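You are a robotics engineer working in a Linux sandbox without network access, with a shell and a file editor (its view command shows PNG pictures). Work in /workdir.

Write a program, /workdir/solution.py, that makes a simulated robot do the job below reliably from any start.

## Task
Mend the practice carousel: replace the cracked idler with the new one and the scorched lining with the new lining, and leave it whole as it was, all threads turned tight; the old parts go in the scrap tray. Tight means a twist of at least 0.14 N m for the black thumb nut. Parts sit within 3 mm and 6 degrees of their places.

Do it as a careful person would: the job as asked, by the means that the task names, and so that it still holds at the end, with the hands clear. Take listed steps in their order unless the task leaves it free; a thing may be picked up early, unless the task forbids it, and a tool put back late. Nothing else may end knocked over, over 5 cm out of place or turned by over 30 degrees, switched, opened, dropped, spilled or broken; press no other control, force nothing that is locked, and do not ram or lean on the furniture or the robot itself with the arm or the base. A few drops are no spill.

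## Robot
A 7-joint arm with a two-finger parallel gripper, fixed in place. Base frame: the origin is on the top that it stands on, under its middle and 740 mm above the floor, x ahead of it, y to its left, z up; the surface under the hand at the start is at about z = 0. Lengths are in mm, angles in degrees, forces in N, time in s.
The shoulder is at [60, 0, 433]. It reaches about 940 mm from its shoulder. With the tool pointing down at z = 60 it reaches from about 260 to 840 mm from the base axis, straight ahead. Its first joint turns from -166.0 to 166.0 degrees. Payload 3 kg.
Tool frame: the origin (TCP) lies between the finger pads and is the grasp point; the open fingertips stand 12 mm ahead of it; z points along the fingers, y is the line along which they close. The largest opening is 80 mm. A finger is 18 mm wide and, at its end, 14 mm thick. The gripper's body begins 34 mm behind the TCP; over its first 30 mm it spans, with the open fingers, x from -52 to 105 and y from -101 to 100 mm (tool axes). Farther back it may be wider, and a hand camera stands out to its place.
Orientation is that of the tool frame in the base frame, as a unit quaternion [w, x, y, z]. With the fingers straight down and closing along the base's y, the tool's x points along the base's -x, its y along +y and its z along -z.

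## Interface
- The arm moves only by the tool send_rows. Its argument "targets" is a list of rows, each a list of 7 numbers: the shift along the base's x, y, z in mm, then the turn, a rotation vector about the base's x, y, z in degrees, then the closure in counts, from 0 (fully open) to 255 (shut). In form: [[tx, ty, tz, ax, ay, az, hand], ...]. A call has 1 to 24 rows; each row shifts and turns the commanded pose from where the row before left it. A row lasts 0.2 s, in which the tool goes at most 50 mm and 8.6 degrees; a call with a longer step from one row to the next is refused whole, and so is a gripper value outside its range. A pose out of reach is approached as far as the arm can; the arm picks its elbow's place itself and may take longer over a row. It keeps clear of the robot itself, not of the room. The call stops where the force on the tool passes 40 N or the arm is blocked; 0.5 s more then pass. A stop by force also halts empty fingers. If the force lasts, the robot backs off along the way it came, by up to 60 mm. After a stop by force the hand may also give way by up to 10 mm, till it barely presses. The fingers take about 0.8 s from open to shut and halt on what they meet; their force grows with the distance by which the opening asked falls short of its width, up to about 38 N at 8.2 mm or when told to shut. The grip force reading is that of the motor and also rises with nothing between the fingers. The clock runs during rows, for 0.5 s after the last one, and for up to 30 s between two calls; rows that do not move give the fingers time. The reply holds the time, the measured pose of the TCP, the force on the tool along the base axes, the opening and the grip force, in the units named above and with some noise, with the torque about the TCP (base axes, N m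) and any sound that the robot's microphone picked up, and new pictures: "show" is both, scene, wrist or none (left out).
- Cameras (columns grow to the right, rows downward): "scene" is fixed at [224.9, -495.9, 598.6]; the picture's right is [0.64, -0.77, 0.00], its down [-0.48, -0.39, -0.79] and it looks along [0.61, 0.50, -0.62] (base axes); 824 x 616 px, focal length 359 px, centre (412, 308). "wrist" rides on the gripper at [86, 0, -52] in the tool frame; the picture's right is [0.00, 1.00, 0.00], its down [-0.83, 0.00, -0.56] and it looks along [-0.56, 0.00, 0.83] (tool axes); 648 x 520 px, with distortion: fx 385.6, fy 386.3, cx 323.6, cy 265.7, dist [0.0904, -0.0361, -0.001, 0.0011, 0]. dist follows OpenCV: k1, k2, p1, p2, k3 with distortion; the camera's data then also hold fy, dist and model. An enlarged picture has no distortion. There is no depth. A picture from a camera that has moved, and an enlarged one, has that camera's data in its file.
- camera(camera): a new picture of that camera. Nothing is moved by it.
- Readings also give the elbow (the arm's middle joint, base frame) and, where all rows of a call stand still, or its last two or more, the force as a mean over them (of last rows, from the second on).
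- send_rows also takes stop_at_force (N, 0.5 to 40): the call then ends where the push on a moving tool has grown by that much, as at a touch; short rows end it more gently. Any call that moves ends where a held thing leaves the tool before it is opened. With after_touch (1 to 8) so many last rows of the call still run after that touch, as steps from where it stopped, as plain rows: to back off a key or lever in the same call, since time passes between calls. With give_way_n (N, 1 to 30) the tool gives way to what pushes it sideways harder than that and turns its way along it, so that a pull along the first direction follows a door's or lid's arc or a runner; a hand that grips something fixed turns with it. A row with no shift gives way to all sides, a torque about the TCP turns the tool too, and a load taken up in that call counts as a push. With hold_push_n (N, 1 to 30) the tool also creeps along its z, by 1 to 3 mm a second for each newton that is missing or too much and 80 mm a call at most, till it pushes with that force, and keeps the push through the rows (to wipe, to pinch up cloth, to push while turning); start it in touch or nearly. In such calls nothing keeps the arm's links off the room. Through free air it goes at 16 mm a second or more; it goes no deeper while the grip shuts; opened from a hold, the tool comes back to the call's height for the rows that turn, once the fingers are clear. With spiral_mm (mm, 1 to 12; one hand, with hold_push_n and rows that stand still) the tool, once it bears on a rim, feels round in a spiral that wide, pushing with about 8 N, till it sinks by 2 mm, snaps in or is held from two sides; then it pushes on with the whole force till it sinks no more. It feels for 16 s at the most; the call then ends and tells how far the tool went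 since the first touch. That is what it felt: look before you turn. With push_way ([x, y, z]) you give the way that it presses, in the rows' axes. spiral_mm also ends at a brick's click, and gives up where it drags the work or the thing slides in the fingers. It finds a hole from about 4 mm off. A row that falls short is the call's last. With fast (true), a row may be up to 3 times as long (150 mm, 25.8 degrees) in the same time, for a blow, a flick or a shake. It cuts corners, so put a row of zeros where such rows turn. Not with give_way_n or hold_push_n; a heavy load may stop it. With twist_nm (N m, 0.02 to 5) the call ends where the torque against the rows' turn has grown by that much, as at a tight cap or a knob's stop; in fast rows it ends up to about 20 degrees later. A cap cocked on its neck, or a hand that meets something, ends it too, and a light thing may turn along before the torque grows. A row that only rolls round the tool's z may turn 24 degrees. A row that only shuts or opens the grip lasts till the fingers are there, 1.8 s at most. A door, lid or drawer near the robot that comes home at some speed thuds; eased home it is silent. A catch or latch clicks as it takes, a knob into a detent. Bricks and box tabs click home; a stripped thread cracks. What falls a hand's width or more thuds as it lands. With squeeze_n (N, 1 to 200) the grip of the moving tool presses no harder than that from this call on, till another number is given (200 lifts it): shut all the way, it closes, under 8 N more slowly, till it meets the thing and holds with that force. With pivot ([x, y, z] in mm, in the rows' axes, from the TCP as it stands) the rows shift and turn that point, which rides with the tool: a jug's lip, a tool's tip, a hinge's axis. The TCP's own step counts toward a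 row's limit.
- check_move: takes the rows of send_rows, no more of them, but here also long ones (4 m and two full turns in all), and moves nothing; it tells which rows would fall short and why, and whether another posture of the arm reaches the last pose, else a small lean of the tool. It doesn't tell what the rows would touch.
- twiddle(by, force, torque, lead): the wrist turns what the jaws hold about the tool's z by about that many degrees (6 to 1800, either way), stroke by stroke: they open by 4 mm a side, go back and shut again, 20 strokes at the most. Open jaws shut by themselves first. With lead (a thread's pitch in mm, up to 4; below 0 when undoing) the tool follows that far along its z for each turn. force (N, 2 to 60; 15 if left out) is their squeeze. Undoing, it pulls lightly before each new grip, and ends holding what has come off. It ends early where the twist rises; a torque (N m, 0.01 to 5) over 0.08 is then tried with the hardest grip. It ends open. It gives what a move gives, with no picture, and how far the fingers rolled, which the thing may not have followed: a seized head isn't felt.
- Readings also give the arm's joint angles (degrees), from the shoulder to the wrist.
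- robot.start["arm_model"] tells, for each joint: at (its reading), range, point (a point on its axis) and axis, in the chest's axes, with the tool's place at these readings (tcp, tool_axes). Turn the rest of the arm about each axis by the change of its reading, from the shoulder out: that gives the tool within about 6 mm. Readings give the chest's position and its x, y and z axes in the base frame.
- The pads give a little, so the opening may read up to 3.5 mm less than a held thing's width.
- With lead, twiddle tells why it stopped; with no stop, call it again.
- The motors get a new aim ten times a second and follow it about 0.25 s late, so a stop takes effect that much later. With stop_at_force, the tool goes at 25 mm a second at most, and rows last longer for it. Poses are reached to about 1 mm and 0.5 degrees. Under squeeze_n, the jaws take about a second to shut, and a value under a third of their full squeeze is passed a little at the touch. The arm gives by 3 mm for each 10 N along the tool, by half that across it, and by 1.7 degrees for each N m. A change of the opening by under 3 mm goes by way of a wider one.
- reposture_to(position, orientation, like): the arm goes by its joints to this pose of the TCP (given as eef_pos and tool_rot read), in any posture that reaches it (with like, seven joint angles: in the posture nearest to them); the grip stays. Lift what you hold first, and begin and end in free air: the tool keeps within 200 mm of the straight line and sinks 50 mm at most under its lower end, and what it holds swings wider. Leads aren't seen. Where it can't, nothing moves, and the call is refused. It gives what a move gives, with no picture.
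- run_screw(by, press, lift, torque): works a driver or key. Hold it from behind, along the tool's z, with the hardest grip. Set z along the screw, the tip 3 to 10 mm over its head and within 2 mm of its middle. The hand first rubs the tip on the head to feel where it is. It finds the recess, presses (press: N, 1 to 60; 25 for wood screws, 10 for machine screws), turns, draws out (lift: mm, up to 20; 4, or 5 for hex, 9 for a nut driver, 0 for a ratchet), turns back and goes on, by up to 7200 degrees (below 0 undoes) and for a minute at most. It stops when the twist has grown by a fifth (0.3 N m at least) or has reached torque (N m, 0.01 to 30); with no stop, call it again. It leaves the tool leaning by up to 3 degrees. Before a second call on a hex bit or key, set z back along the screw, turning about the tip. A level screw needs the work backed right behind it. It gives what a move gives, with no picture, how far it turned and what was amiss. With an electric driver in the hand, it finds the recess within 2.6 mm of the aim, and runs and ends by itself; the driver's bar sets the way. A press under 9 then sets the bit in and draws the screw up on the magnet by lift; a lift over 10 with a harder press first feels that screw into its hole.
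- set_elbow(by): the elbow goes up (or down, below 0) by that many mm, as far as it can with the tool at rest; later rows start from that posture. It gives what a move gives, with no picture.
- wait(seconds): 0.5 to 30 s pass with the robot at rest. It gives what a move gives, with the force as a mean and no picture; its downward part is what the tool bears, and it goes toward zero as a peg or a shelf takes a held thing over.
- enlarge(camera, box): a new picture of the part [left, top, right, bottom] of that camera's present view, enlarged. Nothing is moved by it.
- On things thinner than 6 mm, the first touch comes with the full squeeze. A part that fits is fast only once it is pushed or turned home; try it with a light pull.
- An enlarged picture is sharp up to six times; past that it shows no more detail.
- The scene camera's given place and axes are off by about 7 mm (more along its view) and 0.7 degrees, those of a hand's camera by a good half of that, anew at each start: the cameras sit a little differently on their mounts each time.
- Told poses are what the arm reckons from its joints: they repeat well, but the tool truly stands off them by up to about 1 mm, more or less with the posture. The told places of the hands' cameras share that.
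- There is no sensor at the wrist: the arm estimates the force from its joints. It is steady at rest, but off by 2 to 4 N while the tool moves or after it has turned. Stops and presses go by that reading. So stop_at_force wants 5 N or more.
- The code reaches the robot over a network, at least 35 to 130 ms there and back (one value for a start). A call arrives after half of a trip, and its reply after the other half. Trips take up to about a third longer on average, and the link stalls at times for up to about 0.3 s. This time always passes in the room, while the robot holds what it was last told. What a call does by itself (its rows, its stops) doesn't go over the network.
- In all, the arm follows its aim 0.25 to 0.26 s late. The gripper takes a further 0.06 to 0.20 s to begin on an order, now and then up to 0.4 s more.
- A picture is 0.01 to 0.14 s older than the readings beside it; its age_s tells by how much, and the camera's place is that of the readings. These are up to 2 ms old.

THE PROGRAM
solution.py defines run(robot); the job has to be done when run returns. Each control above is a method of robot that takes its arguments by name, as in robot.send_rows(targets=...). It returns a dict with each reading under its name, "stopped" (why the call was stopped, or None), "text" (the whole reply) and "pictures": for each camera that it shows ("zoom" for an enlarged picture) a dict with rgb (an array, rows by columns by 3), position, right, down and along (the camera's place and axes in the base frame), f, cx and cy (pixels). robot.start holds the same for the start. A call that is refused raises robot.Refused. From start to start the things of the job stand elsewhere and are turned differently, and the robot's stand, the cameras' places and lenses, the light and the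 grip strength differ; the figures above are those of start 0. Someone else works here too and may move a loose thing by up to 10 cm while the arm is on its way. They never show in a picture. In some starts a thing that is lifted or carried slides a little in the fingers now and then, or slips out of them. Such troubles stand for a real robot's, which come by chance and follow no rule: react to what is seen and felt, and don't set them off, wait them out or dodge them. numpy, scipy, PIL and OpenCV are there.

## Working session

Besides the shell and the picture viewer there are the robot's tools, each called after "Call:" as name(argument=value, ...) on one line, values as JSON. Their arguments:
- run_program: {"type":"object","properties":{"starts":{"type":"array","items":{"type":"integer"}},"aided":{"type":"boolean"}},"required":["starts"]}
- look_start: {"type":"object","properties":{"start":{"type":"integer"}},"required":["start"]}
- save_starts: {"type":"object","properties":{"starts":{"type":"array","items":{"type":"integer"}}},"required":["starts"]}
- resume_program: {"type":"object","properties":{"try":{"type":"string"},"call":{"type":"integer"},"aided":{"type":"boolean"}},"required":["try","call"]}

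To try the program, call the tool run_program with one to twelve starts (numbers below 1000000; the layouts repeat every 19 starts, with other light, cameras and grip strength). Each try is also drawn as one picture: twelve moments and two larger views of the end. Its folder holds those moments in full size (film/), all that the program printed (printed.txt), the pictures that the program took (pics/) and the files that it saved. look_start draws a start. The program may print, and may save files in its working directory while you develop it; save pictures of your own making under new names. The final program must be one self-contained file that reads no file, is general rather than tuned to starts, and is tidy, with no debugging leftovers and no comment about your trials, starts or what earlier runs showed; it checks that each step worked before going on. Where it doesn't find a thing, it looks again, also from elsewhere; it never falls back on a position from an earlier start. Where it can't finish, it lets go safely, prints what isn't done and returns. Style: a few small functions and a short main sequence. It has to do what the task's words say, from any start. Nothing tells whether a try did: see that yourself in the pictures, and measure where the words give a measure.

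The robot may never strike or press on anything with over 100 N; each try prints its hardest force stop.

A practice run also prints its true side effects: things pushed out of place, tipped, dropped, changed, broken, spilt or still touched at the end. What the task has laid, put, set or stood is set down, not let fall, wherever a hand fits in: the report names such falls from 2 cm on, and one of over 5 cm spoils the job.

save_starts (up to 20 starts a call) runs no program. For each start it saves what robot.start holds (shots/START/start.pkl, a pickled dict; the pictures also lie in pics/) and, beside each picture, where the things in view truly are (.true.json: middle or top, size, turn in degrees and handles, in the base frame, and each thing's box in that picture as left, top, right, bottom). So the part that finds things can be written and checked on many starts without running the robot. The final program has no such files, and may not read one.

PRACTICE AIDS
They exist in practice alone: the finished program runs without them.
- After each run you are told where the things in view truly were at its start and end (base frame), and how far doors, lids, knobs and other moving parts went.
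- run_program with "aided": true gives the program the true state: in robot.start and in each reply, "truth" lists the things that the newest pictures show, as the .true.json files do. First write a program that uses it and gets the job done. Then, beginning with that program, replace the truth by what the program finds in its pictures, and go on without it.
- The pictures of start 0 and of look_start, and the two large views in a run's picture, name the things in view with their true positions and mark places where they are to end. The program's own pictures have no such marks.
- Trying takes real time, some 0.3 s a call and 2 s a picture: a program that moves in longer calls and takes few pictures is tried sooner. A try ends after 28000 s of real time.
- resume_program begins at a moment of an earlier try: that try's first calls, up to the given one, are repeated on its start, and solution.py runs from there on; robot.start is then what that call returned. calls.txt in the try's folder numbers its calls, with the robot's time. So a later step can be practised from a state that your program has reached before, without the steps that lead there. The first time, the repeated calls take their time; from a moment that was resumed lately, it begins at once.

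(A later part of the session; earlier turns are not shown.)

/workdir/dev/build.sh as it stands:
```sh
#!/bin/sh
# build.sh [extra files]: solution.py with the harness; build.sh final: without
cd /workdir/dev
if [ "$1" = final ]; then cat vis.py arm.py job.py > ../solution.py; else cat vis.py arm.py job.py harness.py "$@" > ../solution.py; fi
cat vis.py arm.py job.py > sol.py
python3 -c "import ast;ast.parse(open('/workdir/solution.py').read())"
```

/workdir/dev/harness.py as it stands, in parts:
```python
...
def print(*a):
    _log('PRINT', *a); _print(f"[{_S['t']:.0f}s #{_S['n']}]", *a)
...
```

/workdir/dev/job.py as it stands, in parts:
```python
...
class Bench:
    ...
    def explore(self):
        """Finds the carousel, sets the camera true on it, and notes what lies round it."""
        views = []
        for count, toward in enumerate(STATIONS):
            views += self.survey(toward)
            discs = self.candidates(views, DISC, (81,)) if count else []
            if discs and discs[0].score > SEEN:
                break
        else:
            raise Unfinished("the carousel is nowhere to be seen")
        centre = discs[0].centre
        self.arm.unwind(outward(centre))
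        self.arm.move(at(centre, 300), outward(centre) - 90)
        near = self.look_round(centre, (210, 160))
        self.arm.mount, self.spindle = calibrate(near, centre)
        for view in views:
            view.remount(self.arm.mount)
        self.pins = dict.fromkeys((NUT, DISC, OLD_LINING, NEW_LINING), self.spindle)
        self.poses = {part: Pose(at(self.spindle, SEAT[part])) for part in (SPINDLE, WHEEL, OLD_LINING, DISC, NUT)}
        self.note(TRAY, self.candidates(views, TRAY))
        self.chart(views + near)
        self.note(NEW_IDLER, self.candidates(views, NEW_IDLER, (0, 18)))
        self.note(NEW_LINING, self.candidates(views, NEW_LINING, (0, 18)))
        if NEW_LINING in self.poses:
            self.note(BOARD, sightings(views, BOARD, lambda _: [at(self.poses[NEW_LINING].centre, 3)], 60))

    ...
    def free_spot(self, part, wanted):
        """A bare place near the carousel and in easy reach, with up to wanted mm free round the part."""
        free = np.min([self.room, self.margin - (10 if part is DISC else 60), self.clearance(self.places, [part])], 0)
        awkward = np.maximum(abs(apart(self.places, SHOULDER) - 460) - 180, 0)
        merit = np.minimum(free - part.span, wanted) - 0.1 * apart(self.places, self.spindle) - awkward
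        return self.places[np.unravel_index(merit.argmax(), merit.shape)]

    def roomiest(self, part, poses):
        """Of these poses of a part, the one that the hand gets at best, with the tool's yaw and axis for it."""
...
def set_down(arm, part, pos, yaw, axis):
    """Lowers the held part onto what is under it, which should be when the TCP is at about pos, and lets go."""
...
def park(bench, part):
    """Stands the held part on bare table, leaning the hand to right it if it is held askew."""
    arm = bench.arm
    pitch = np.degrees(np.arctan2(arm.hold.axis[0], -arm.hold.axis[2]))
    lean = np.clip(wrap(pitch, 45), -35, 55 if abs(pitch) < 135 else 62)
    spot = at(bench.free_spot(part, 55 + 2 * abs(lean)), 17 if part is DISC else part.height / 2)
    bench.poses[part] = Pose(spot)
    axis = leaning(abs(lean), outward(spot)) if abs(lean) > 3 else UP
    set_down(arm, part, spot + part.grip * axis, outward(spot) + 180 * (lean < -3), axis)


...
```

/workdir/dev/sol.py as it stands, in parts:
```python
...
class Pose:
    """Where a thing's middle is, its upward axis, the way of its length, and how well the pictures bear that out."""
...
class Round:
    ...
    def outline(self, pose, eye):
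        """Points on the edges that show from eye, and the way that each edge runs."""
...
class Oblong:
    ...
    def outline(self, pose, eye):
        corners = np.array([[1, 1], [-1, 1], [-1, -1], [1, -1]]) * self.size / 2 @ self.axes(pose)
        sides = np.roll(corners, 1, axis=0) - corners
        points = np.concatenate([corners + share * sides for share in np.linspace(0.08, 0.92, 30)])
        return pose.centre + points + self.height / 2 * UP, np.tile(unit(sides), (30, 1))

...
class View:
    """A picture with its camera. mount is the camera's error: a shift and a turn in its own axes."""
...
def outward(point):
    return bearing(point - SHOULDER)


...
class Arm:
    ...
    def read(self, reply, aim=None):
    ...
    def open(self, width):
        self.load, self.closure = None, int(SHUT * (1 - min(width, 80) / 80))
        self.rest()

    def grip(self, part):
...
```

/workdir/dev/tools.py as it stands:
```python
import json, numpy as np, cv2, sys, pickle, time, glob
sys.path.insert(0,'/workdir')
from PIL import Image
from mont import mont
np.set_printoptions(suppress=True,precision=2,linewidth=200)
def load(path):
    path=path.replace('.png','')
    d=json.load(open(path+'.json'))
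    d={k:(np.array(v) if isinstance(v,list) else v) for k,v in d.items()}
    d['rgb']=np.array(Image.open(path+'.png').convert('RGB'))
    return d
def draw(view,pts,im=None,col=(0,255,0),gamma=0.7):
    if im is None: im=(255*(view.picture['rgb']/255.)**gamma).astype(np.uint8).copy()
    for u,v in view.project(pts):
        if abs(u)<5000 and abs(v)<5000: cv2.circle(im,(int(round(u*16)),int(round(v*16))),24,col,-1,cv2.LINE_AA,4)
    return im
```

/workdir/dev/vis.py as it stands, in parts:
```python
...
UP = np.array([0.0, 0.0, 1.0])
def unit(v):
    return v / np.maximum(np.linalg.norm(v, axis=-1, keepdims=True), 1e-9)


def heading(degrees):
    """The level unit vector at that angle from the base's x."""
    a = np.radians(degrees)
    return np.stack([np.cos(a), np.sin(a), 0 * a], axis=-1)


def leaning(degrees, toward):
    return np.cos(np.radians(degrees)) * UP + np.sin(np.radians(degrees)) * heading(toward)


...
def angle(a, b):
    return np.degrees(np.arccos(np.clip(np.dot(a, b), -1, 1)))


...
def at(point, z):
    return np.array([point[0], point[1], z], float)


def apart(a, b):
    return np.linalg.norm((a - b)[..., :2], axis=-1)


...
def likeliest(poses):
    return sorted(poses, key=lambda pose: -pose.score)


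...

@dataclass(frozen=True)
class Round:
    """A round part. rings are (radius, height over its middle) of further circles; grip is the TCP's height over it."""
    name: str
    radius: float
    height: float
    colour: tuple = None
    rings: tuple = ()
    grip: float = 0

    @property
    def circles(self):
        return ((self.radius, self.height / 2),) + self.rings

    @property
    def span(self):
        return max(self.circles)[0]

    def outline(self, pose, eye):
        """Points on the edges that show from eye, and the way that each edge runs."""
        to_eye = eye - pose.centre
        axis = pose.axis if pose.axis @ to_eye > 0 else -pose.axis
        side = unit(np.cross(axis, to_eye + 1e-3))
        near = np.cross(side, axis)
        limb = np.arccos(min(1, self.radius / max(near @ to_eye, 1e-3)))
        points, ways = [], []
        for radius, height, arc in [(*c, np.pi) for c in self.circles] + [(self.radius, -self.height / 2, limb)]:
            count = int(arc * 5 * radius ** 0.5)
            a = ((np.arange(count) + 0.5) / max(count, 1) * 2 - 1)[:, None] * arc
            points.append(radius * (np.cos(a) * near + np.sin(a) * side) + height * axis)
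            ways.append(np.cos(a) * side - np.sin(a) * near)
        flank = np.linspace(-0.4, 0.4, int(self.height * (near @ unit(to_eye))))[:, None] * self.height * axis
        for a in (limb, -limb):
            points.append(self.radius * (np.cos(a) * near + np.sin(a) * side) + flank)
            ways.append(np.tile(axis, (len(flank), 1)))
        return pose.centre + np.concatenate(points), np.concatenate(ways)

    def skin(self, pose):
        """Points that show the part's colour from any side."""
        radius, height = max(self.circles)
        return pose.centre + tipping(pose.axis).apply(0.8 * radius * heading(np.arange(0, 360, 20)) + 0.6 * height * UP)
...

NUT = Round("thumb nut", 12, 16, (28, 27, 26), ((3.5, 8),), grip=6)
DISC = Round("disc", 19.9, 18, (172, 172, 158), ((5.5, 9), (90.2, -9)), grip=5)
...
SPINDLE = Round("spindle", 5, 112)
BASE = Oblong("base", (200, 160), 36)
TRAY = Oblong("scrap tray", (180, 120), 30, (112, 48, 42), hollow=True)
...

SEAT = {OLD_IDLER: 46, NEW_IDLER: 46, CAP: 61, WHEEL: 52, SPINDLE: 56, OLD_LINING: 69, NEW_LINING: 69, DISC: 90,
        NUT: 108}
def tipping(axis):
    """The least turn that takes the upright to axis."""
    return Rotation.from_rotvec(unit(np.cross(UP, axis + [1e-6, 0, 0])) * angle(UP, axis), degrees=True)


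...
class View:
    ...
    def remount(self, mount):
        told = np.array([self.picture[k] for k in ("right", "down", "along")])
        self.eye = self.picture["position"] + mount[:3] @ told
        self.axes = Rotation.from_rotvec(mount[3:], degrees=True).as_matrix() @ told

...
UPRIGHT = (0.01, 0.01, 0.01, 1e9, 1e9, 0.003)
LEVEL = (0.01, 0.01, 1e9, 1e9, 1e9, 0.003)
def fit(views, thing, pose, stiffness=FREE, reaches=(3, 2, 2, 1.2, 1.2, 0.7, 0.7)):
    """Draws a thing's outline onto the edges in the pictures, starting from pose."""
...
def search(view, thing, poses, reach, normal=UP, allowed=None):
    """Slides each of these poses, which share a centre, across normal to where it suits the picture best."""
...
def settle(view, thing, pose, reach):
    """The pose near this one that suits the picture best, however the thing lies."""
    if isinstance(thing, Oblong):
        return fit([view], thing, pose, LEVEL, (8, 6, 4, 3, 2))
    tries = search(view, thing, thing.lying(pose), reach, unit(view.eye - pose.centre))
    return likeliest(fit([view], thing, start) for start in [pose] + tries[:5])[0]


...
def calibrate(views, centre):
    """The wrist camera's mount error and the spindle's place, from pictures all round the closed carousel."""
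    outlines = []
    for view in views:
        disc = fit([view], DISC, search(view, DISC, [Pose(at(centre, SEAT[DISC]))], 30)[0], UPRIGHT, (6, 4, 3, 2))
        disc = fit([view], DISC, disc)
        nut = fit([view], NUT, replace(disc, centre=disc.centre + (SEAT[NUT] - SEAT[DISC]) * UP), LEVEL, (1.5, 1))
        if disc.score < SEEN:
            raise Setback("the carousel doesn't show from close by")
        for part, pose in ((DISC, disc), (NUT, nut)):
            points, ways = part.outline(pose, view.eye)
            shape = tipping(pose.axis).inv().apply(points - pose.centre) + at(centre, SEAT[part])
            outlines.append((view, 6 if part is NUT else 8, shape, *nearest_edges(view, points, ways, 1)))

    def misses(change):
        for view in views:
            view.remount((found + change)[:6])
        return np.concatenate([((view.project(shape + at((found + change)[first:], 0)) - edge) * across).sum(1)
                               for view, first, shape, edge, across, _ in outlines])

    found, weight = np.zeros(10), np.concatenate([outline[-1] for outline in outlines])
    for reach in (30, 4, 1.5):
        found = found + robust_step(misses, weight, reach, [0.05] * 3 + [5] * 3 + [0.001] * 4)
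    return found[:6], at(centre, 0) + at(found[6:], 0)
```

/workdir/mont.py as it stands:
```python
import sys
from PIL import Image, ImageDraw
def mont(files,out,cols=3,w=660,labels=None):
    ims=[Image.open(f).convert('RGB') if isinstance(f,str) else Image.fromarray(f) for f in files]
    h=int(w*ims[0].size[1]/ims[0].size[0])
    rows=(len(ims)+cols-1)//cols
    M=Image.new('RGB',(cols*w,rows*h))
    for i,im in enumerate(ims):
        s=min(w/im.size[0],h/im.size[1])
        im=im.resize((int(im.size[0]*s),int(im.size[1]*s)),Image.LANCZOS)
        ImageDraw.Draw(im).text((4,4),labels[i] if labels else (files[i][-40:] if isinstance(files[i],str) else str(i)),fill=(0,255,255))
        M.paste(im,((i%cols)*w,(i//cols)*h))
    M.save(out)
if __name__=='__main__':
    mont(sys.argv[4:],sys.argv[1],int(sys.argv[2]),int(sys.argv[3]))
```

View /workdir/v/a.png

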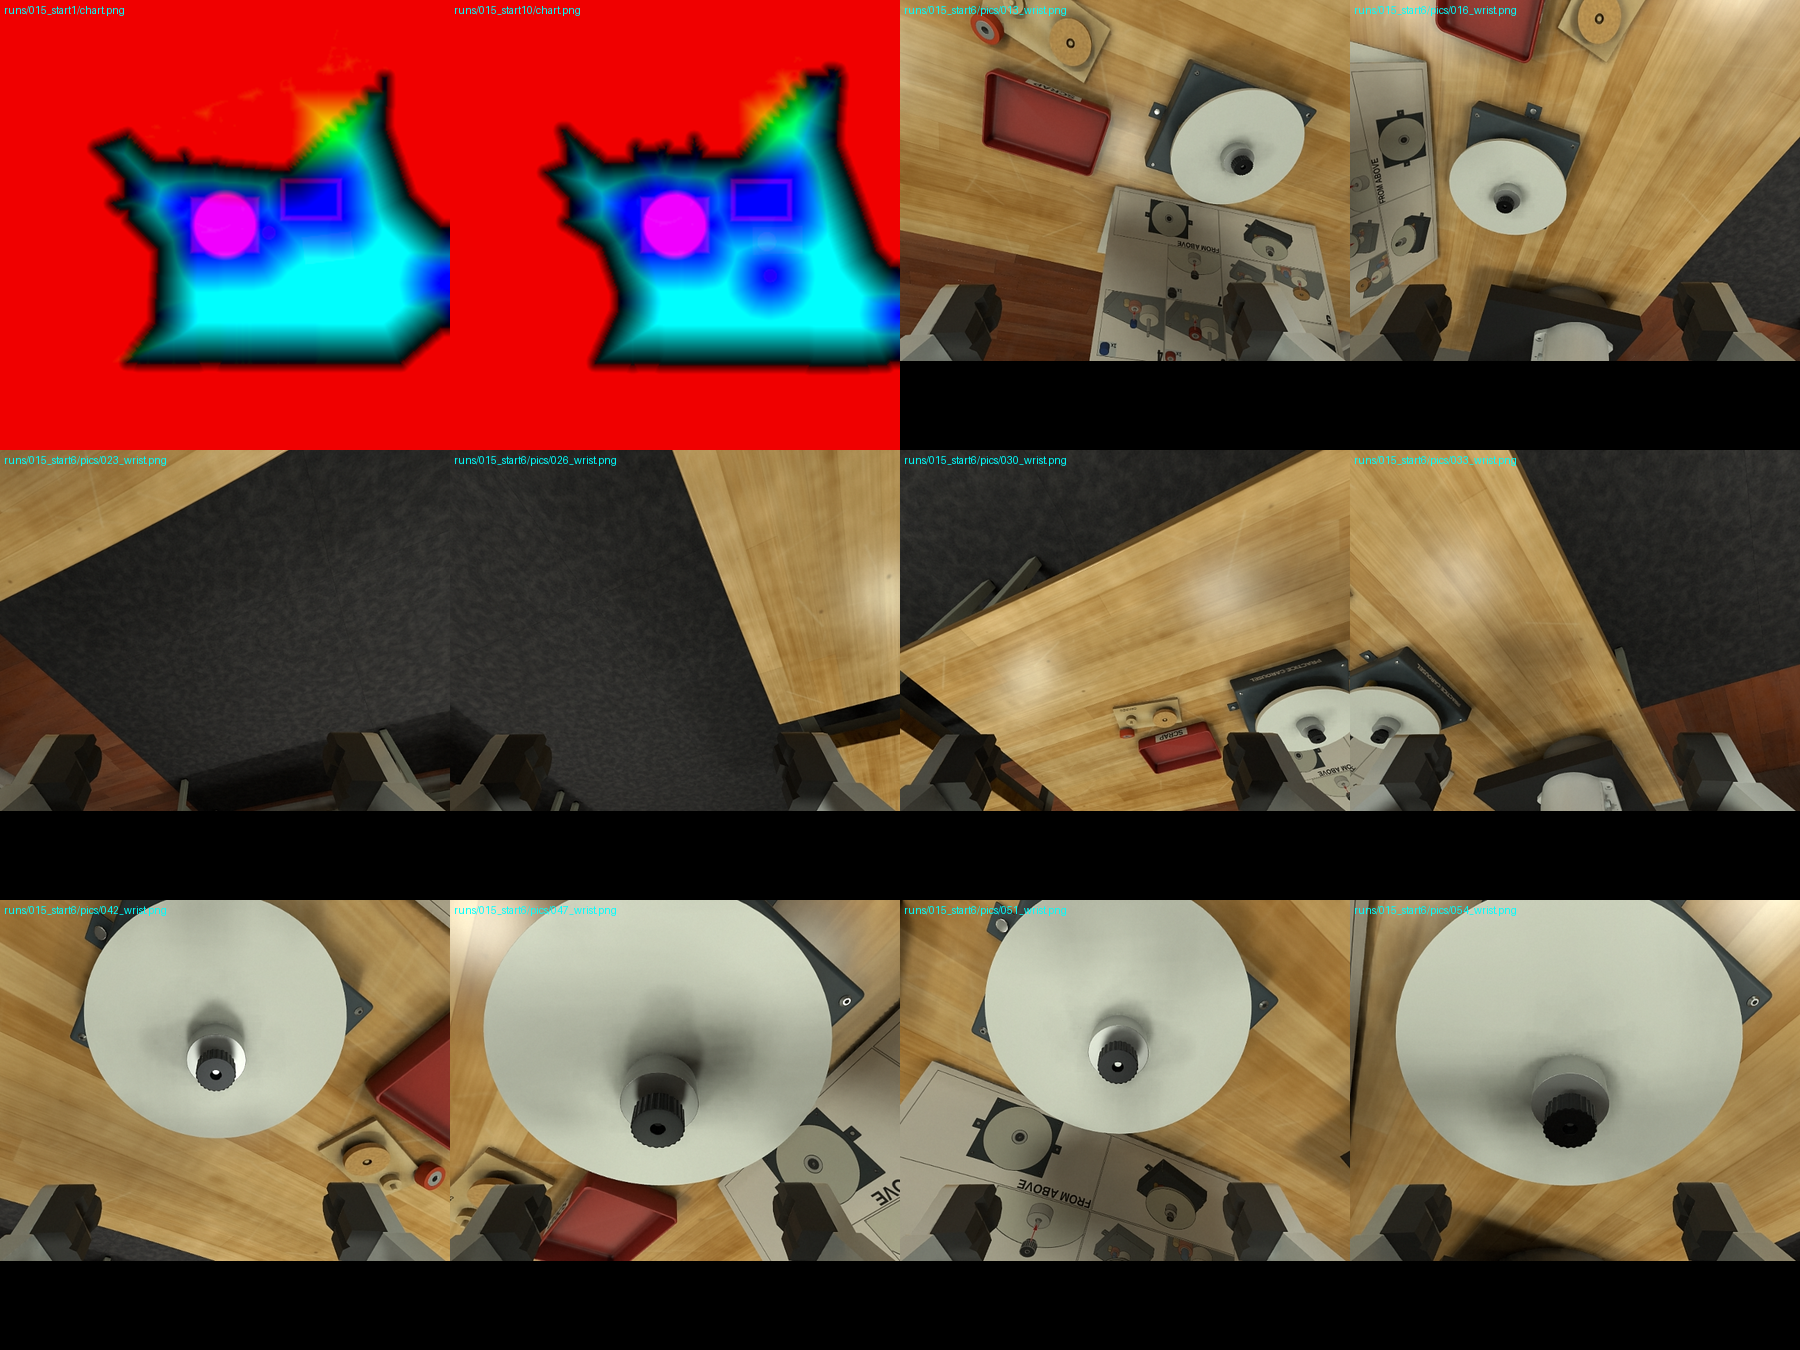

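```bash
cd /workdir/dev && cat >> tools.py <<'E'
def shot(f):
    import sol
    d=pickle.load(open(f,'rb')); pic=dict(d['pic']); pic['rgb']=cv2.imdecode(d['png'],1)
    d['view']=sol.View(pic,d['mount'],d['rows']); d['pose']=sol.Pose(**d['pose'])
    d['thing']=[t for t in vars(sol).values() if isinstance(t,(sol.Round,sol.Oblong)) and t.name==d['thing']][0]
    d['true']=d['truth'].get({'thumb nut': 'black thumb nut', 'disc': 'carousel disc'}.get(d['thing'].name,d['thing'].name))
    return d
E
cat > shots.py <<'E'
from tools import *
import sol
ims=[];L=[]
for f in sys.argv[3:]:
    d=shot(f); v=d['view']
    ims.append(draw(v,d['thing'].outline(d['pose'],v.eye)[0])); L.append(f.split('start')[-1][:-4]+' %.2f'%d['pose'].score)
mont(ims,'/workdir/v/a.png',int(sys.argv[1]),int(sys.argv[2]),L)
E
python3 shots.py 4 480 ../runs/015_start{1,10}/d0*.pkl
```

```text
(no output)
```

View /workdir/v/a.png

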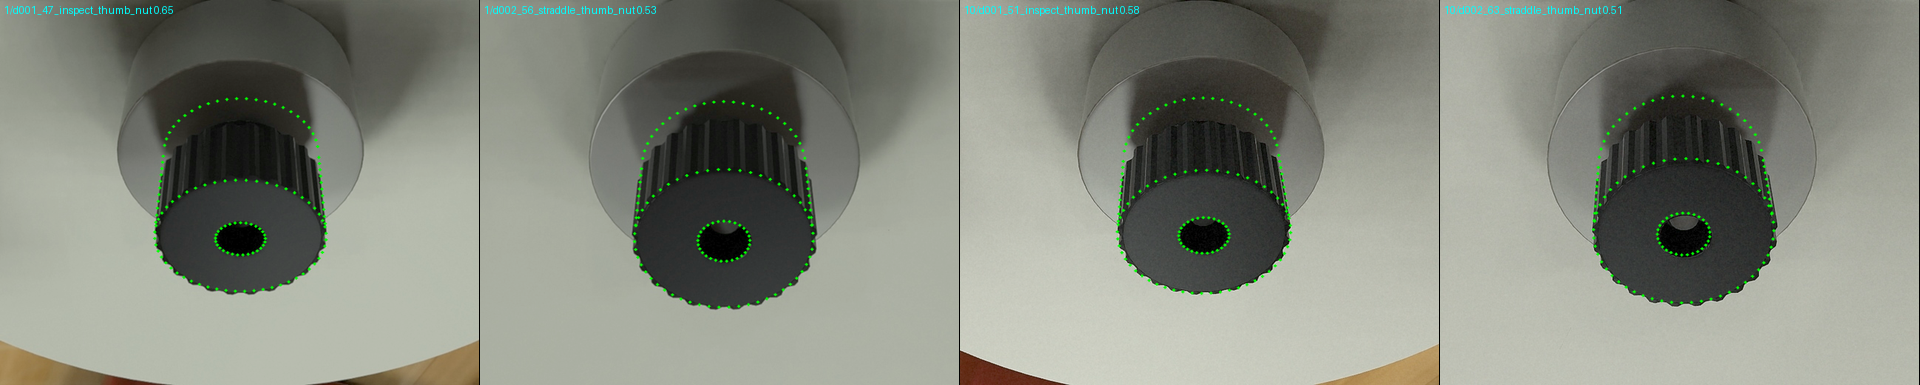

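```bash
cd /workdir/dev && python3 - <<'E'
s=open('vis.py').read()
a=s.index('@dataclass(frozen=True)\nclass Round'); b=s.index('@dataclass(frozen=True)\nclass Oblong')
s=s[:a]+'''@dataclass(frozen=True)
class Round:
    """A round part, in heights over its middle: drums (radius, foot, top) and further rings (radius, height).

    It is gripped by its first drum, with the TCP at the height grip.
    """
    name: str
    drums: tuple
    rings: tuple = ()
    colour: tuple = None
    grip: float = 0
    reversible: bool = False

    radius = property(lambda self: self.drums[0][0])
    height = property(lambda self: 2 * self.drums[0][2])
    span = property(lambda self: max(self.drums)[0])

    def outline(self, pose, eye):
        """Points on the edges that show from eye, and the way that each edge runs."""
        side = unit(np.cross(pose.axis, eye - pose.centre + 1e-3))
        frame = np.array([np.cross(side, pose.axis), side, pose.axis])
        eye, points, ways = frame @ (eye - pose.centre), [], []
        for radius, height in [(drum[0], z) for drum in self.drums for z in drum[1:]] + list(self.rings):
            round_about = np.linspace(0, 360, int(16 * radius ** 0.5), endpoint=False)
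            points.append(radius * heading(round_about) + height * UP)
            ways.append(heading(round_about + 90))
        for radius, foot, top in self.drums:
            limb = np.degrees(np.arccos(min(1, radius / eye[0])))
            for z in np.linspace(foot + 1, top - 1, int((top - foot) * unit(eye)[0] * (limb > 0))):
                points.append(radius * heading(np.array([limb, -limb])) + z * UP)
                ways.append([UP, UP])
        points, ways = np.concatenate(points), np.concatenate(ways)
        x, y, z = (points + np.array([0.5, 2, 5, 9, 14, 20])[:, None, None] * unit(eye - points)).T
        hidden = np.any([(np.hypot(x, y) < r) & (foot < z) & (z < top) for r, foot, top in self.drums], axis=(0, 2))
        return pose.centre + points[~hidden] @ frame, ways[~hidden] @ frame

    def skin(self, pose):
        """Points that show the part's colour from any side."""
        radius, foot, top = max(self.drums)
        ring = 0.8 * radius * heading(np.arange(0, 360, 20)) + (0.8 * top + 0.2 * foot) * UP
        return pose.centre + tipping(pose.axis).apply(ring)

    def standing(self, centre):
        return [Pose(centre)]

    def lying(self, pose):
        """Poses with that centre and the axis turned every way."""
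        axes = [UP] + [leaning(lean, toward) for lean, step in ((14, 60), (28, 40), (48, 30), (68, 30), (88, 24))
                       for toward in range(0, 360, step)]
        return [Pose(pose.centre, sign * axis) for axis in axes for sign in ((1,) if self.reversible else (1, -1))]

    def outside(self, pose, points):
        """How far these points are outside its rim; below 0 inside."""
        return apart(points, pose.centre) - self.span

    def relief(self, pose, points):
        """Its height at these points, falling off steeply round it."""
        return np.max([pose.centre[2] + top - 4 * np.maximum(apart(points, pose.centre) - radius - 2, 0)
                       for radius, _, top in self.drums], axis=0)


'''+s[b:]
a=s.index('NUT = Round'); b=s.index('BASE = Oblong')
s=s[:a]+'''NUT = Round("thumb nut", ((12, -3, 8), (7, -8, -3)), ((3.5, 8), (3.5, -8)), (34, 33, 32), grip=6)
DISC = Round("disc", ((19.9, -5, 13), (90.2, -13, -5)), ((5.5, 13),), (172, 172, 158), grip=9)
CAP = Round("idler cap", ((9, -7, 7),), ((2.8, -7),), (25, 48, 90), grip=7)
NEW_LINING = Round("new lining", ((27, -4, 4),), ((5.5, 4), (5.5, -4)), (155, 115, 62), grip=9.5, reversible=True)
NEW_IDLER = Round("new idler", ((17.9, -7, 7),), ((11.4, 7), (4.7, 7), (11.4, -7), (4.7, -7)), (135, 50, 30), grip=8,
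                  reversible=True)
OLD_LINING = replace(NEW_LINING, name="scorched lining", colour=(70, 48, 30))
OLD_IDLER = replace(NEW_IDLER, name="cracked idler", colour=(75, 73, 68))
WHEEL = Round("drive wheel", ((27, -13, 13),))
SPINDLE = Round("spindle", ((5, -56, 56),))
'''+s[b:]
s=s.replace("DISC: 90","DISC: 86")
s=s.replace('''        disc = fit([view], DISC, search(view, DISC, [Pose(at(centre, SEAT[DISC]))], 30)[0], UPRIGHT, (6, 4, 3, 2))
        disc = fit([view], DISC, disc)
''','''        starts = [search(view, DISC, [Pose(at(centre, SEAT[DISC] + z))], 30)[0] for z in range(-12, 13, 4)]
        disc = likeliest(fit([view], DISC, fit([view], DISC, start, UPRIGHT)) for start in starts)[0]
''')
open('vis.py','w').write(s)
s=open('job.py').read()
s=s.replace('''        merit = np.minimum(free - part.span, wanted) - 0.1 * apart(self.places, self.spindle) - awkward''','''        merit = np.minimum(free - part.span, wanted) - 0.15 * abs(apart(self.places, self.spindle) - 215) - awkward''')
s=s.replace('''    spot = at(bench.free_spot(part, 55 + 2 * abs(lean)), 17 if part is DISC else part.height / 2)
    bench.poses[part] = Pose(spot)
    axis = leaning(abs(lean), outward(spot)) if abs(lean) > 3 else UP
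    set_down(arm, part, spot + part.grip * axis, outward(spot) + 180 * (lean < -3), axis)
''','''    spot = at(bench.free_spot(part, 55 + 2 * abs(lean)), part.height / 2)
    bench.poses[part], yaw, axis = bench.roomiest(part, [Pose(spot)])
    if abs(lean) > 5:
        yaw, axis = outward(spot) + 180 * (lean < 0), leaning(abs(lean), outward(spot))
    set_down(arm, part, spot + part.grip * axis, yaw, axis)
''')
s=s.replace("DISC, (81,))","DISC, (73,))")
open('job.py','w').write(s)
E
./build.sh; cat > t9.py <<'E'
from tools import *
from sol import *
for s,c in ((1,(400,130,0)),(6,(398,232,0)),(10,(410,229,0))):
    fs=sorted(glob.glob(f'../runs/015_start{s}/pics/*wrist.png'))[9:13]
    t=time.time(); m,sp=calibrate([View(load(f),np.zeros(6),364) for f in fs],np.array(c,float)); print(m,sp,time.time()-t)
    for f in sorted(glob.glob(f'../runs/015_start{s}/d0*pkl')):
        d=shot(f); v=d['view']; v.remount(m)
        t=time.time(); p=settle(v,NUT,d['pose'],4); print('  ',p.centre-sp,angle(p.axis,UP),p.score,time.time()-t, [round(fit([v],replace(NUT,drums=((12,z,8),(7,-8,z))),Pose(at(sp,108)),LEVEL).score,2) for z in (-1,-2,-2.5,-3,-3.5,-4,-5)])
E
python3 t9.py
```

```text
[ 0.64 -4.87 -3.37 -0.69 -0.17 -0.14] [401.37 129.98   0.  ] 2.0878989696502686
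   [ -3.41  -1.55 110.92] 1.86235973113503 0.6395962659050437 0.7167658805847168 [np.float64(0.46), np.float64(0.48), np.float64(0.48), np.float64(0.5), np.float64(0.55), np.float64(0.6), np.float64(0.6)]
   [ -2.14  -0.97 110.75] 1.5519739718171854 0.6271309774430072 0.7336282730102539 [np.float64(0.39), np.float64(0.43), np.float64(0.44), np.float64(0.42), np.float64(0.46), np.float64(0.53), np.float64(0.49)]
[ 4.56 -2.58  4.12 -0.05 -0.06 -0.06] [400.39 228.46   0.  ] 2.0232629776000977
[-3.11  2.87  7.4   0.33  0.04  0.23] [401.09 229.22   0.  ] 2.048008680343628
   [ -1.68  -1.28 110.06] 0.2772240479486156 0.5962302574744591 0.7898826599121094 [np.float64(0.4), np.float64(0.4), np.float64(0.41), np.float64(0.43), np.float64(0.46), np.float64(0.55), np.float64(0.47)]
   [ -1.97  -1.54 111.47] 0.7588216444651267 0.6417564833459776 0.7826197147369385 [np.float64(0.38), np.float64(0.4), np.float64(0.43), np.float64(0.39), np.float64(0.47), np.float64(0.49), np.float64(0.49)]
```

Call:
run_program(starts=[1,6,10], aided=true)

```text
start 1: the program ran to its end; ended at 75 s after 45 calls; force stops 0; side effects: none; picture: runs/016_start1/film.png
truly, at the start (base frame, mm): new idler middle [537.0, 106.0, 7.0], turned -77.0 degrees; new lining middle [684.0, 54.0, 22.0], turned 7.0 degrees; carousel disc middle [400.0, 130.0, 86.0], turned 0.0 degrees; black thumb nut middle [400.0, 130.0, 108.0], turned 0.0 degrees; scrap tray top [670.0, 210.0, 4.0], turned 0.0 degrees; leaflet middle [400.0, 403.0, 133.0], turned -5.0 degrees; scrap tray middle [670.0, 210.0, 15.0], turned 0.0 degrees
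truly, at the end (base frame, mm): new idler middle [537.0, 106.0, 7.0], turned -77.0 degrees; new lining middle [684.0, 54.0, 22.0], turned 7.0 degrees; carousel disc middle [400.0, 130.0, 86.0], turned 0.0 degrees; black thumb nut middle [400.0, 130.0, 108.0], turned 0.0 degrees; scrap tray top [670.0, 210.0, 4.0], turned 0.0 degrees; leaflet middle [400.0, 403.0, 133.0], turned -5.0 degrees; scrap tray middle [670.0, 210.0, 15.0], turned 0.0 degrees; spares board middle [721.0, 58.0, 13.0], turned 7.0 degrees
[75s #45] Not done: the carousel doesn't show from close by.

start 6: the program ran to its end; ended at 906 s after 594 calls; force stops 0; side effects: none; picture: runs/016_start6/film.png
truly, at the start (base frame, mm): new idler middle [766.0, 203.0, 14.0], turned -3.0 degrees; new lining middle [660.0, 180.0, 22.0], turned -12.0 degrees; carousel disc middle [400.0, 230.0, 86.0], turned 0.0 degrees; black thumb nut middle [400.0, 230.0, 108.0], turned 0.0 degrees; scrap tray top [670.0, 310.0, 4.0], turned 0.0 degrees
truly, at the end (base frame, mm): drive wheel middle [400.0, 230.0, 52.0], turned 0.0 degrees; new idler middle [445.0, 230.0, 46.0], turned 103.0 degrees; new lining middle [401.0, 230.0, 69.0], turned -27.0 degrees; carousel disc middle [600.0, 1.0, 13.0], turned -34.0 degrees; idler cap middle [446.0, 230.0, 62.0], turned 23.0 degrees; black thumb nut middle [439.0, 17.0, 8.0], turned 138.0 degrees; cracked idler middle [679.0, 299.0, 11.0], turned 24.0 degrees; scorched lining middle [625.0, 308.0, 8.0], turned -5.0 degrees; scrap tray top [671.0, 311.0, 4.0], turned 0.0 degrees; spares board middle [698.0, 172.0, 13.0], turned -12.0 degrees; scrap tray middle [671.0, 311.0, 15.0], turned 0.0 degrees
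[420s #157] Trying again: the idler cap is no longer where it was.
[432s #168] Trying again: the idler cap is no longer where it was.
[443s #180] Trying again: the idler cap is no longer where it was.
[455s #191] Trying again: the idler cap is no longer where it was.
[466s #202] Trying again: the idler cap is no longer where it was.
[761s #443] Trying again: something keeps the fingers from the disc.
[776s #458] Trying again: something keeps the fingers from the disc.
[793s #475] Trying again: something keeps the fingers from the disc.
[804s #487] Trying again: the disc is no longer where it was.
[825s #509] Trying again: something keeps the fingers from the disc.
[846s #532] Trying again: something keeps the fingers from the disc.
[860s #546] Trying again: something keeps the fingers from the disc.
[877s #563] Trying again: something keeps the fingers from the disc.
[888s #575] Trying again: the disc is no longer where it was.
[906s #594] Trying again: something keeps the fingers from the disc.
[906s #594] Not done: the disc didn't get to its place.

start 10: the program ran to its end; ended at 1018 s after 517 calls; force stops 0; side effects: none; picture: runs/016_start10/film.png
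truly, at the start (base frame, mm): new idler middle [697.0, 73.0, 7.0], turned 172.0 degrees; new lining middle [682.0, 182.0, 22.0], turned 2.0 degrees; carousel disc middle [400.0, 230.0, 86.0], turned 0.0 degrees; black thumb nut middle [400.0, 230.0, 108.0], turned 0.0 degrees; scrap tray top [670.0, 310.0, 4.0], turned 0.0 degrees; leaflet middle [392.0, 521.0, 133.0], turned 3.0 degrees
truly, at the end (base frame, mm): carousel disc middle [400.0, 230.0, 86.0], turned -32.0 degrees; black thumb nut middle [400.0, 230.0, 108.0], turned 141.0 degrees; cracked idler middle [679.0, 299.0, 11.0], turned 24.0 degrees; scorched lining middle [626.0, 307.0, 8.0], turned -5.0 degrees; scrap tray top [670.0, 310.0, 4.0], turned 0.0 degrees; leaflet middle [392.0, 521.0, 133.0], turned 3.0 degrees; scrap tray middle [670.0, 310.0, 15.0], turned 0.0 degrees; spares board middle [720.0, 183.0, 13.0], turned 2.0 degrees
[429s #156] Trying again: the idler cap is no longer where it was.
[440s #167] Trying again: the idler cap is no longer where it was.
[573s #269] Trying again: the new idler didn't go down its pin.
[679s #355] Trying again: the idler cap is no longer where it was.
[1017s #517] The carousel is mended.
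```

```bash
cd /workdir/dev && cat > lg.sh <<'E'
#!/bin/sh
# compact log
sed -e 's/stopped in row [0-9]*: the force on the tool changed by as much as was asked[^[]*/TOUCH /; s/    send_rows/ rows/; s/  */ /g; s/\[ /[/g; s/ \[\]$//' /workdir/runs/$1/log.txt | cut -c1-${2:-190}
E
chmod +x lg.sh; ./lg.sh 016_start10 | grep -v -e roomiest -e cands -e explored; ./lg.sh 016_start1 400; python3 shots.py 8 240 ../runs/016_start10/d0*.pkl
```

```text
 109.7 #48 inspect thumb nut [401.0 229.2 108.0] -> [398.7 227.3 110.8] tilt 2.6 sc 0.64 | err [-1.3 -2.7 2.8] ttilt 0 1.4s
 121.1 #58 straddle thumb nut [400.0 228.2 109.5] tilt 0.0 sc 0.52 | err [-0.0 -1.8 1.5] ttilt 0 tcp [400.4 228.4 115.4]
 182.7 #59 twiddle [400.3 229.7 117.4] w 36.7 F [3.5, 0.3, -1.2] ['fingers rolled: -781.0']
 255.4 #60 twiddle [400.5 229.9 119.3] w 35.8 F [0.1, 1.2, -0.6] ['fingers rolled: -900.0']
 300.4 #61 twiddle [400.4 230.1 125.3] w 22.8 F [3.1, 2.3, -2.5] it has come off its thread and is still held ['fingers rolled: -540.0']
 302.0 #63 grip thumb nut [400.4 230.2 125.3] 22.8 43.0 [-24.0 33.0 45.0 145.0 -68.0 25.0 -192.0]
 318.3 #68 rows [366.5 16.2 17.0] w 22.5 F [-1.3, 0.8, -0.5] TOUCH
 319.3 #69 PARK thumb nut [366.5 16.2 16.9] hold [0.5 0.0 5.9]
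 323.3 #74 inspect thumb nut [365.0 17.2 8.0] -> [365.3 15.3 14.6] tilt 0.3 sc 0.69 | err [-1.7 -0.7 6.6] ttilt 0 1.5s
 328.7 #78 inspect disc [401.0 229.2 86.0] -> [401.1 229.2 85.8] tilt 0.2 sc 0.80 | err [1.1 -0.8 -0.2] ttilt 0 1.0s
 340.2 #89 straddle disc [401.1 229.2 85.9] tilt 0.0 sc 0.82 | err [1.1 -0.8 -0.1] ttilt 0 tcp [401.0 229.5 94.3]
 342.2 #91 grip disc [401.1 229.7 94.3] 39.6 43.2 [25.0 27.0 4.0 149.0 -22.0 5.0 17.0]
 354.1 #96 rows [521.5 -10.5 21.4] w 39.6 F [0.8, 0.5, -3.0] TOUCH
 356.3 #97 PARK disc [521.6 -10.5 21.3] hold [0.1 -0.4 8.4]
 360.5 #101 inspect disc [521.0 -10.8 13.0] -> [521.6 -11.1 12.8] tilt 0.2 sc 0.88 | err [0.6 -1.1 -0.2] ttilt 0 0.9s
 369.6 #108 inspect scorched lining [401.0 229.2 69.0] -> [402.0 228.8 68.9] tilt 0.2 sc 0.71 | err [2.0 -1.2 -0.1] ttilt 0 6.0s
 383.5 #120 straddle scorched lining [401.3 228.9 69.5] tilt 0.0 sc 0.52 | err [1.3 -1.1 0.5] ttilt 0 tcp [401.9 229.1 79.0]
 385.8 #122 grip scorched lining [401.2 229.6 78.9] 52.1 42.7 [27.0 30.0 2.0 148.0 -24.0 2.0 19.0]
 393.8 #128 inspect scrap tray [667.3 306.3 15.0] -> [670.5 308.7 15.0] tilt 0.0 sc 0.96 | err [0.5 -1.3 -0.0] ttilt 0 0.0s
 401.9 #131 rows [626.1 308.1 18.0] w 52.1 F [0.7, 2.0, -0.8] TOUCH
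 402.9 #132 SCRAP scorched lining [626.1 307.9 17.9] hold [0.6 0.2 9.5]
 406.8 #137 inspect scorched lining [625.5 308.7 8.0] -> [626.9 306.1 7.8] tilt 0.6 sc 0.88 | err [0.9 -0.9 -0.2] ttilt 0 1.2s
 410.9 #141 inspect scrap tray [670.5 308.7 15.0] -> [670.6 309.0 15.0] tilt 0.0 sc 0.97 | err [0.6 -1.0 -0.0] ttilt 0 0.0s
 421.5 #149 inspect idler cap [401.0 229.2 61.0] -> [446.0 231.4 56.0] tilt 2.9 sc 0.92 | err [1.0 1.4 -5.0] ttilt 0 4.5s
 429.3 #156 PRINT Trying again: the idler cap is no longer where it was.
 433.7 #161 inspect idler cap [446.0 231.4 56.0] -> [446.1 231.6 55.4] tilt 3.6 sc 0.93 | err [1.1 1.6 -5.6] ttilt 0 1.2s
 440.0 #167 PRINT Trying again: the idler cap is no longer where it was.
 444.6 #172 inspect idler cap [446.1 231.6 55.4] -> [446.0 231.5 55.7] tilt 3.2 sc 0.93 | err [1.0 1.5 -5.3] ttilt 0 1.1s
 459.5 #184 rows [447.1 230.4 65.2] w 30.2 F [-2.5, 0.6, 1.3] TOUCH
 460.3 #185 straddle idler cap [446.2 230.5 57.5] tilt 0.0 sc 0.63 | err [1.2 0.5 -3.5] ttilt 0 tcp [445.6 230.6 66.0]
 462.1 #187 grip idler cap [446.5 229.3 66.0] 16.4 43.4 [29.0 34.0 1.0 141.0 -5.0 5.0 54.0]
 464.9 #188 rows [446.3 230.2 115.8] w 16.2 F [-2.1, 0.6, -1.7] ['heard: pop']
 473.5 #192 rows [580.1 133.2 12.6] w 16.2 F [-1.9, 0.8, 2.4] TOUCH
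 475.0 #193 PARK idler cap [580.1 133.2 12.6] hold [-0.7 0.1 8.5]
 479.2 #198 inspect idler cap [581.0 133.2 7.0] -> [583.4 133.2 -1.4] tilt 5.3 sc 0.91 | err [4.4 0.2 -8.4] ttilt 0 1.2s
 484.1 #202 inspect cracked idler [446.2 230.5 46.0] -> [446.6 228.9 45.5] tilt 0.2 sc 0.85 | err [1.6 -1.1 -0.5] ttilt 0 1.0s
 496.7 #212 straddle cracked idler [446.8 229.0 45.5] tilt 0.0 sc 0.68 | err [1.8 -1.0 -0.5] ttilt 0 tcp [446.3 229.4 53.3]
 499.1 #214 grip cracked idler [446.4 229.6 53.2] 35.0 43.3 [27.0 36.0 2.0 140.0 -10.0 4.0 37.0]
 507.2 #220 inspect scrap tray [670.6 309.0 15.0] -> [670.6 308.6 15.0] tilt 0.0 sc 0.97 | err [0.6 -1.4 -0.0] ttilt 0 0.0s
 515.2 #223 rows [679.9 299.5 18.3] w 35.0 F [-0.5, 0.7, 0.3] TOUCH
 516.4 #224 SCRAP cracked idler [679.7 299.3 18.2] hold [-0.5 -0.4 7.8]
 521.1 #230 inspect cracked idler [679.6 298.6 11.0] -> [680.1 297.7 10.9] tilt 0.1 sc 0.92 | err [1.1 -1.3 -0.1] ttilt 0 1.0s
 524.1 #233 inspect scrap tray [670.6 308.6 15.0] -> [670.9 308.6 15.0] tilt 0.0 sc 0.97 | err [0.9 -1.4 -0.0] ttilt 0 0.0s
 527.4 #237 inspect new idler [698.1 69.2 1.3] -> [697.6 71.8 7.1] tilt 0.4 sc 0.97 | err [0.6 -1.2 0.1] ttilt 0 1.1s
 540.3 #249 straddle new idler [697.5 71.9 7.6] tilt 0.0 sc 0.96 | err [0.5 -1.1 0.6] ttilt 0 tcp [697.0 72.0 15.3]
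 542.6 #251 grip new idler [697.1 72.1 15.4] 34.7 42.9 [2.0 58.0 4.0 96.0 -7.0 26.0 4.0]
 549.8 #257 held new idler kept [-0.4 -0.2 7.7] seen [-1.3 -0.5 11.4] [447.7 230.9 136.0] tilt 0.8 sc 0.66 | err [1.7 -1.1 -0.0] ttilt 1
 561.0 #267 rows [446.6 231.2 71.8] w 34.6 F [-1.6, -2.3, 2.4] TOUCH
 567.0 #268 rows [444.9 227.8 71.7] w 34.6 F [-1.0, 0.0, 0.6] stopped in row 10: it sank and bears again, or is held from two sides; the commanded pose is now the measured one
 573.2 #269 rows [445.9 229.2 57.5] w 34.6 F [-1.6, 0.8, 0.9] stopped in row 10: it sank and bears again, or is held from two sides; the commanded pose is now the measured one
 573.2 #269 PRINT Trying again: the new idler didn't go down its pin.
 583.2 #273 rows [369.1 -70.8 19.1] w 34.6 F [-1.1, 0.0, 0.8] TOUCH
 584.2 #274 PARK new idler [369.1 -70.8 19.0] hold [-0.4 -0.2 7.7]
 588.1 #279 inspect new idler [369.0 -70.8 7.0] -> [369.6 -71.1 6.9] tilt 0.5 sc 0.97 | err [0.6 -1.1 -0.1] ttilt 0 1.0s
 597.8 #287 straddle new idler [369.6 -71.2 7.0] tilt 0.0 sc 0.97 | err [0.6 -1.2 0.0] ttilt 0 tcp [369.7 -71.2 15.1]
 600.1 #289 grip new idler [369.2 -71.1 15.0] 34.6 42.8 [-12.0 42.0 -1.0 156.0 -2.0 -19.0 2.0]
 608.4 #296 held new idler kept [0.1 -0.0 8.1] seen [-0.4 -0.3 7.7] [446.8 229.7 139.6] tilt 0.3 sc 0.73 | err [1.8 -0.3 0.6] ttilt 0
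 621.1 #306 rows [446.2 230.0 54.1] w 34.6 F [1.6, 1.8, -1.2] TOUCH
 622.6 #307 MOUNT new idler [446.3 230.0 53.9] hold [0.1 -0.0 8.1]
 628.4 #312 inspect new idler [446.2 230.5 46.0] -> [446.4 229.5 45.6] tilt 0.1 sc 0.93 | err [1.4 -0.5 -0.4] ttilt 0 1.0s
 633.9 #317 inspect idler cap [583.4 133.2 -1.4] -> [583.0 133.5 -2.0] tilt 5.5 sc 0.93 | err [4.0 0.5 -9.0] ttilt 0 1.2s
 643.4 #325 straddle idler cap [580.0 132.3 6.4] tilt 0.0 sc 0.80 | err [1.0 -0.7 -0.6] ttilt 0 tcp [580.3 132.8 14.1]
 645.2 #327 grip idler cap [580.2 132.8 14.0] 16.2 42.9 [10.0 49.0 2.0 120.0 -8.0 12.0 6.0]
 651.5 #333 held idler cap kept [0.3 -0.4 7.7] seen [0.5 -0.3 7.7] [446.3 231.0 140.4] tilt 0.2 sc 0.00 | err [0.3 -1.0 -0.6] ttilt 0
 660.7 #340 rows [446.7 230.0 68.5] w 16.2 F [-0.5, -2.2, 1.6] TOUCH
 663.4 #341 rows [446.5 229.6 67.2] w 16.2 F [-1.0, -0.2, -0.5] TOUCH ['heard: snap']
 665.6 #343 MOUNT idler cap [446.6 230.5 67.4] hold [0.3 -0.4 7.7]
 671.2 #348 inspect idler cap [446.2 230.5 61.0] -> [446.3 231.6 55.6] tilt 3.1 sc 0.94 | err [1.3 1.6 -5.4] ttilt 0 1.3s
 679.2 #355 PRINT Trying again: the idler cap is no longer where it was.
 683.8 #360 inspect idler cap [446.3 231.6 55.6] -> [446.5 229.8 58.2] tilt 2.7 sc 0.95 | err [1.5 -0.2 -2.8] ttilt 0 0.9s
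 689.4 #365 inspect new lining [688.3 177.7 7.1] -> [683.4 180.6 21.9] tilt 0.1 sc 0.91 | err [1.4 -1.4 -0.1] ttilt 0 0.9s
 702.9 #379 straddle new lining [683.4 180.6 21.9] tilt 0.0 sc 0.92 | err [1.4 -1.4 -0.1] ttilt 0 tcp [683.5 180.4 31.6]
 705.4 #381 grip new lining [683.4 180.3 31.4] 52.4 43.3 [12.0 56.0 4.0 96.0 -7.0 28.0 4.0]
 712.4 #387 held new lining kept [0.1 0.2 9.7] seen [-0.8 -0.6 8.7] [402.5 229.3 139.1] tilt 1.1 sc 0.76 | err [1.5 -0.7 0.1] ttilt 1
 726.6 #398 rows [401.2 229.5 78.3] w 52.4 F [-0.2, 1.0, 0.5] TOUCH
 727.6 #399 MOUNT new lining [401.2 229.5 78.2] hold [0.1 0.2 9.7]
 731.5 #404 inspect new lining [401.0 229.2 69.0] -> [401.9 229.1 68.7] tilt 0.1 sc 0.77 | err [0.9 -0.9 -0.3] ttilt 0 1.0s
 737.0 #408 inspect disc [521.6 -11.1 12.8] -> [521.6 -11.1 12.8] tilt 0.1 sc 0.86 | err [0.6 -1.1 -0.2] ttilt 0 0.7s
 748.2 #418 straddle disc [521.6 -11.1 13.0] tilt 0.0 sc 0.84 | err [0.6 -1.1 0.0] ttilt 0 tcp [522.6 -11.0 21.7]
 752.1 #422 grip disc [522.5 -11.4 21.4] 39.6 43.3 [-1.0 43.0 -0.0 135.0 0.0 2.0 0.0]
 759.7 #429 held disc kept [1.0 -0.1 8.7] seen [0.7 -0.5 8.1] [400.8 227.9 139.6] tilt 0.2 sc 0.82 | err [0.8 -1.1 0.6] ttilt 0
 773.4 #439 rows [402.0 229.5 94.5] w 39.6 F [-1.2, -0.2, -1.4] TOUCH
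 774.6 #440 MOUNT disc [402.1 229.6 94.7] hold [1.0 -0.1 8.7]
 779.3 #445 inspect disc [401.0 229.2 86.0] -> [401.3 229.0 85.8] tilt 0.1 sc 0.80 | err [1.3 -1.0 -0.2] ttilt 0 1.0s
 783.3 #449 inspect thumb nut [365.3 15.3 14.6] -> [365.1 15.4 14.4] tilt 0.4 sc 0.69 | err [-1.9 -0.6 6.4] ttilt 0 1.1s
 794.7 #459 straddle thumb nut [367.0 15.3 9.9] tilt 0.0 sc 0.57 | err [0.0 -0.7 1.9] ttilt 0 tcp [367.5 15.5 16.0]
 796.7 #461 grip thumb nut [367.5 15.5 16.0] 22.6 42.8 [1.0 42.0 2.0 158.0 4.0 -20.0 -4.0]
 804.2 #468 held thumb nut kept [0.5 -0.2 6.1] seen [4.3 -0.7 5.0] [396.7 228.3 142.5] tilt 2.0 sc 0.50 | err [-4.3 -0.7 3.5] ttilt 0
 814.9 #479 rows [401.3 229.7 126.9] w 22.6 F [0.1, 0.2, 0.9] TOUCH
 827.1 #480 rows [400.5 229.6 122.1] w 22.5 F [-1.8, 0.8, 0.8] stopped in row 10: it sank and bears again, or is held from two sides; the commanded pose is now the measured one
 828.1 #481 MOUNT thumb nut [400.5 229.6 122.1] hold [0.5 -0.2 6.1]
 831.6 #486 inspect thumb nut [401.0 229.2 114.0] -> [398.7 227.3 116.8] tilt 1.6 sc 0.62 | err [-1.3 -2.7 2.8] ttilt 0 1.7s
 835.0 #490 inspect thumb nut [398.7 227.3 116.8] -> [398.5 227.2 116.9] tilt 1.9 sc 0.62 | err [-1.5 -2.8 2.9] ttilt 0 1.3s
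 849.0 #503 straddle thumb nut [400.5 228.9 114.8] tilt 0.0 sc 0.57 | err [0.5 -1.1 0.8] ttilt 0 tcp [400.2 229.4 121.1]
 911.5 #504 twiddle [399.9 229.7 119.2] w 35.5 F [-0.1, -1.7, 0.2] ['fingers rolled: 1010.0']
 972.5 #505 twiddle [400.2 230.2 117.5] w 35.5 F [1.3, -2.9, 0.5] ['fingers rolled: 900.0']
1006.8 #506 twiddle [400.4 229.4 117.2] w 35.5 F [0.3, -0.6, 2.7] the twist at the wrist rose to the torque asked for ['fingers rolled: 235.0']
1010.0 #509 grip thumb nut [400.6 229.8 117.2] 23.0 42.8 [17.0 23.0 11.0 150.0 -25.0 10.0 -26.0]
1011.0 #510 rows [400.3 229.0 117.2] w 22.8 F [-1.3, -1.3, -0.5] stopped in row 3: the torque grew by the amount asked; the commanded pose is now the measured one
1016.7 #517 inspect thumb nut [400.5 228.9 114.8] -> [399.0 227.8 110.3] tilt 1.6 sc 0.65 | err [-1.0 -2.2 2.3] ttilt 0 1.5s
1016.7 #517 PRINT The carousel is mended.
 40.2 #28 cands disc ['[391.8 127.5 71.4] tilt 179.2 sc 0.84 | err [-8.2 -2.5 -14.6] ttilt 0', '[529.4 362.3 87.0] tilt 164.4 sc 0.43 | err [129.4 232.3 1.0] ttilt 0'] 9.6s
 74.7 #45 PRINT Not done: the carousel doesn't show from close by.
```

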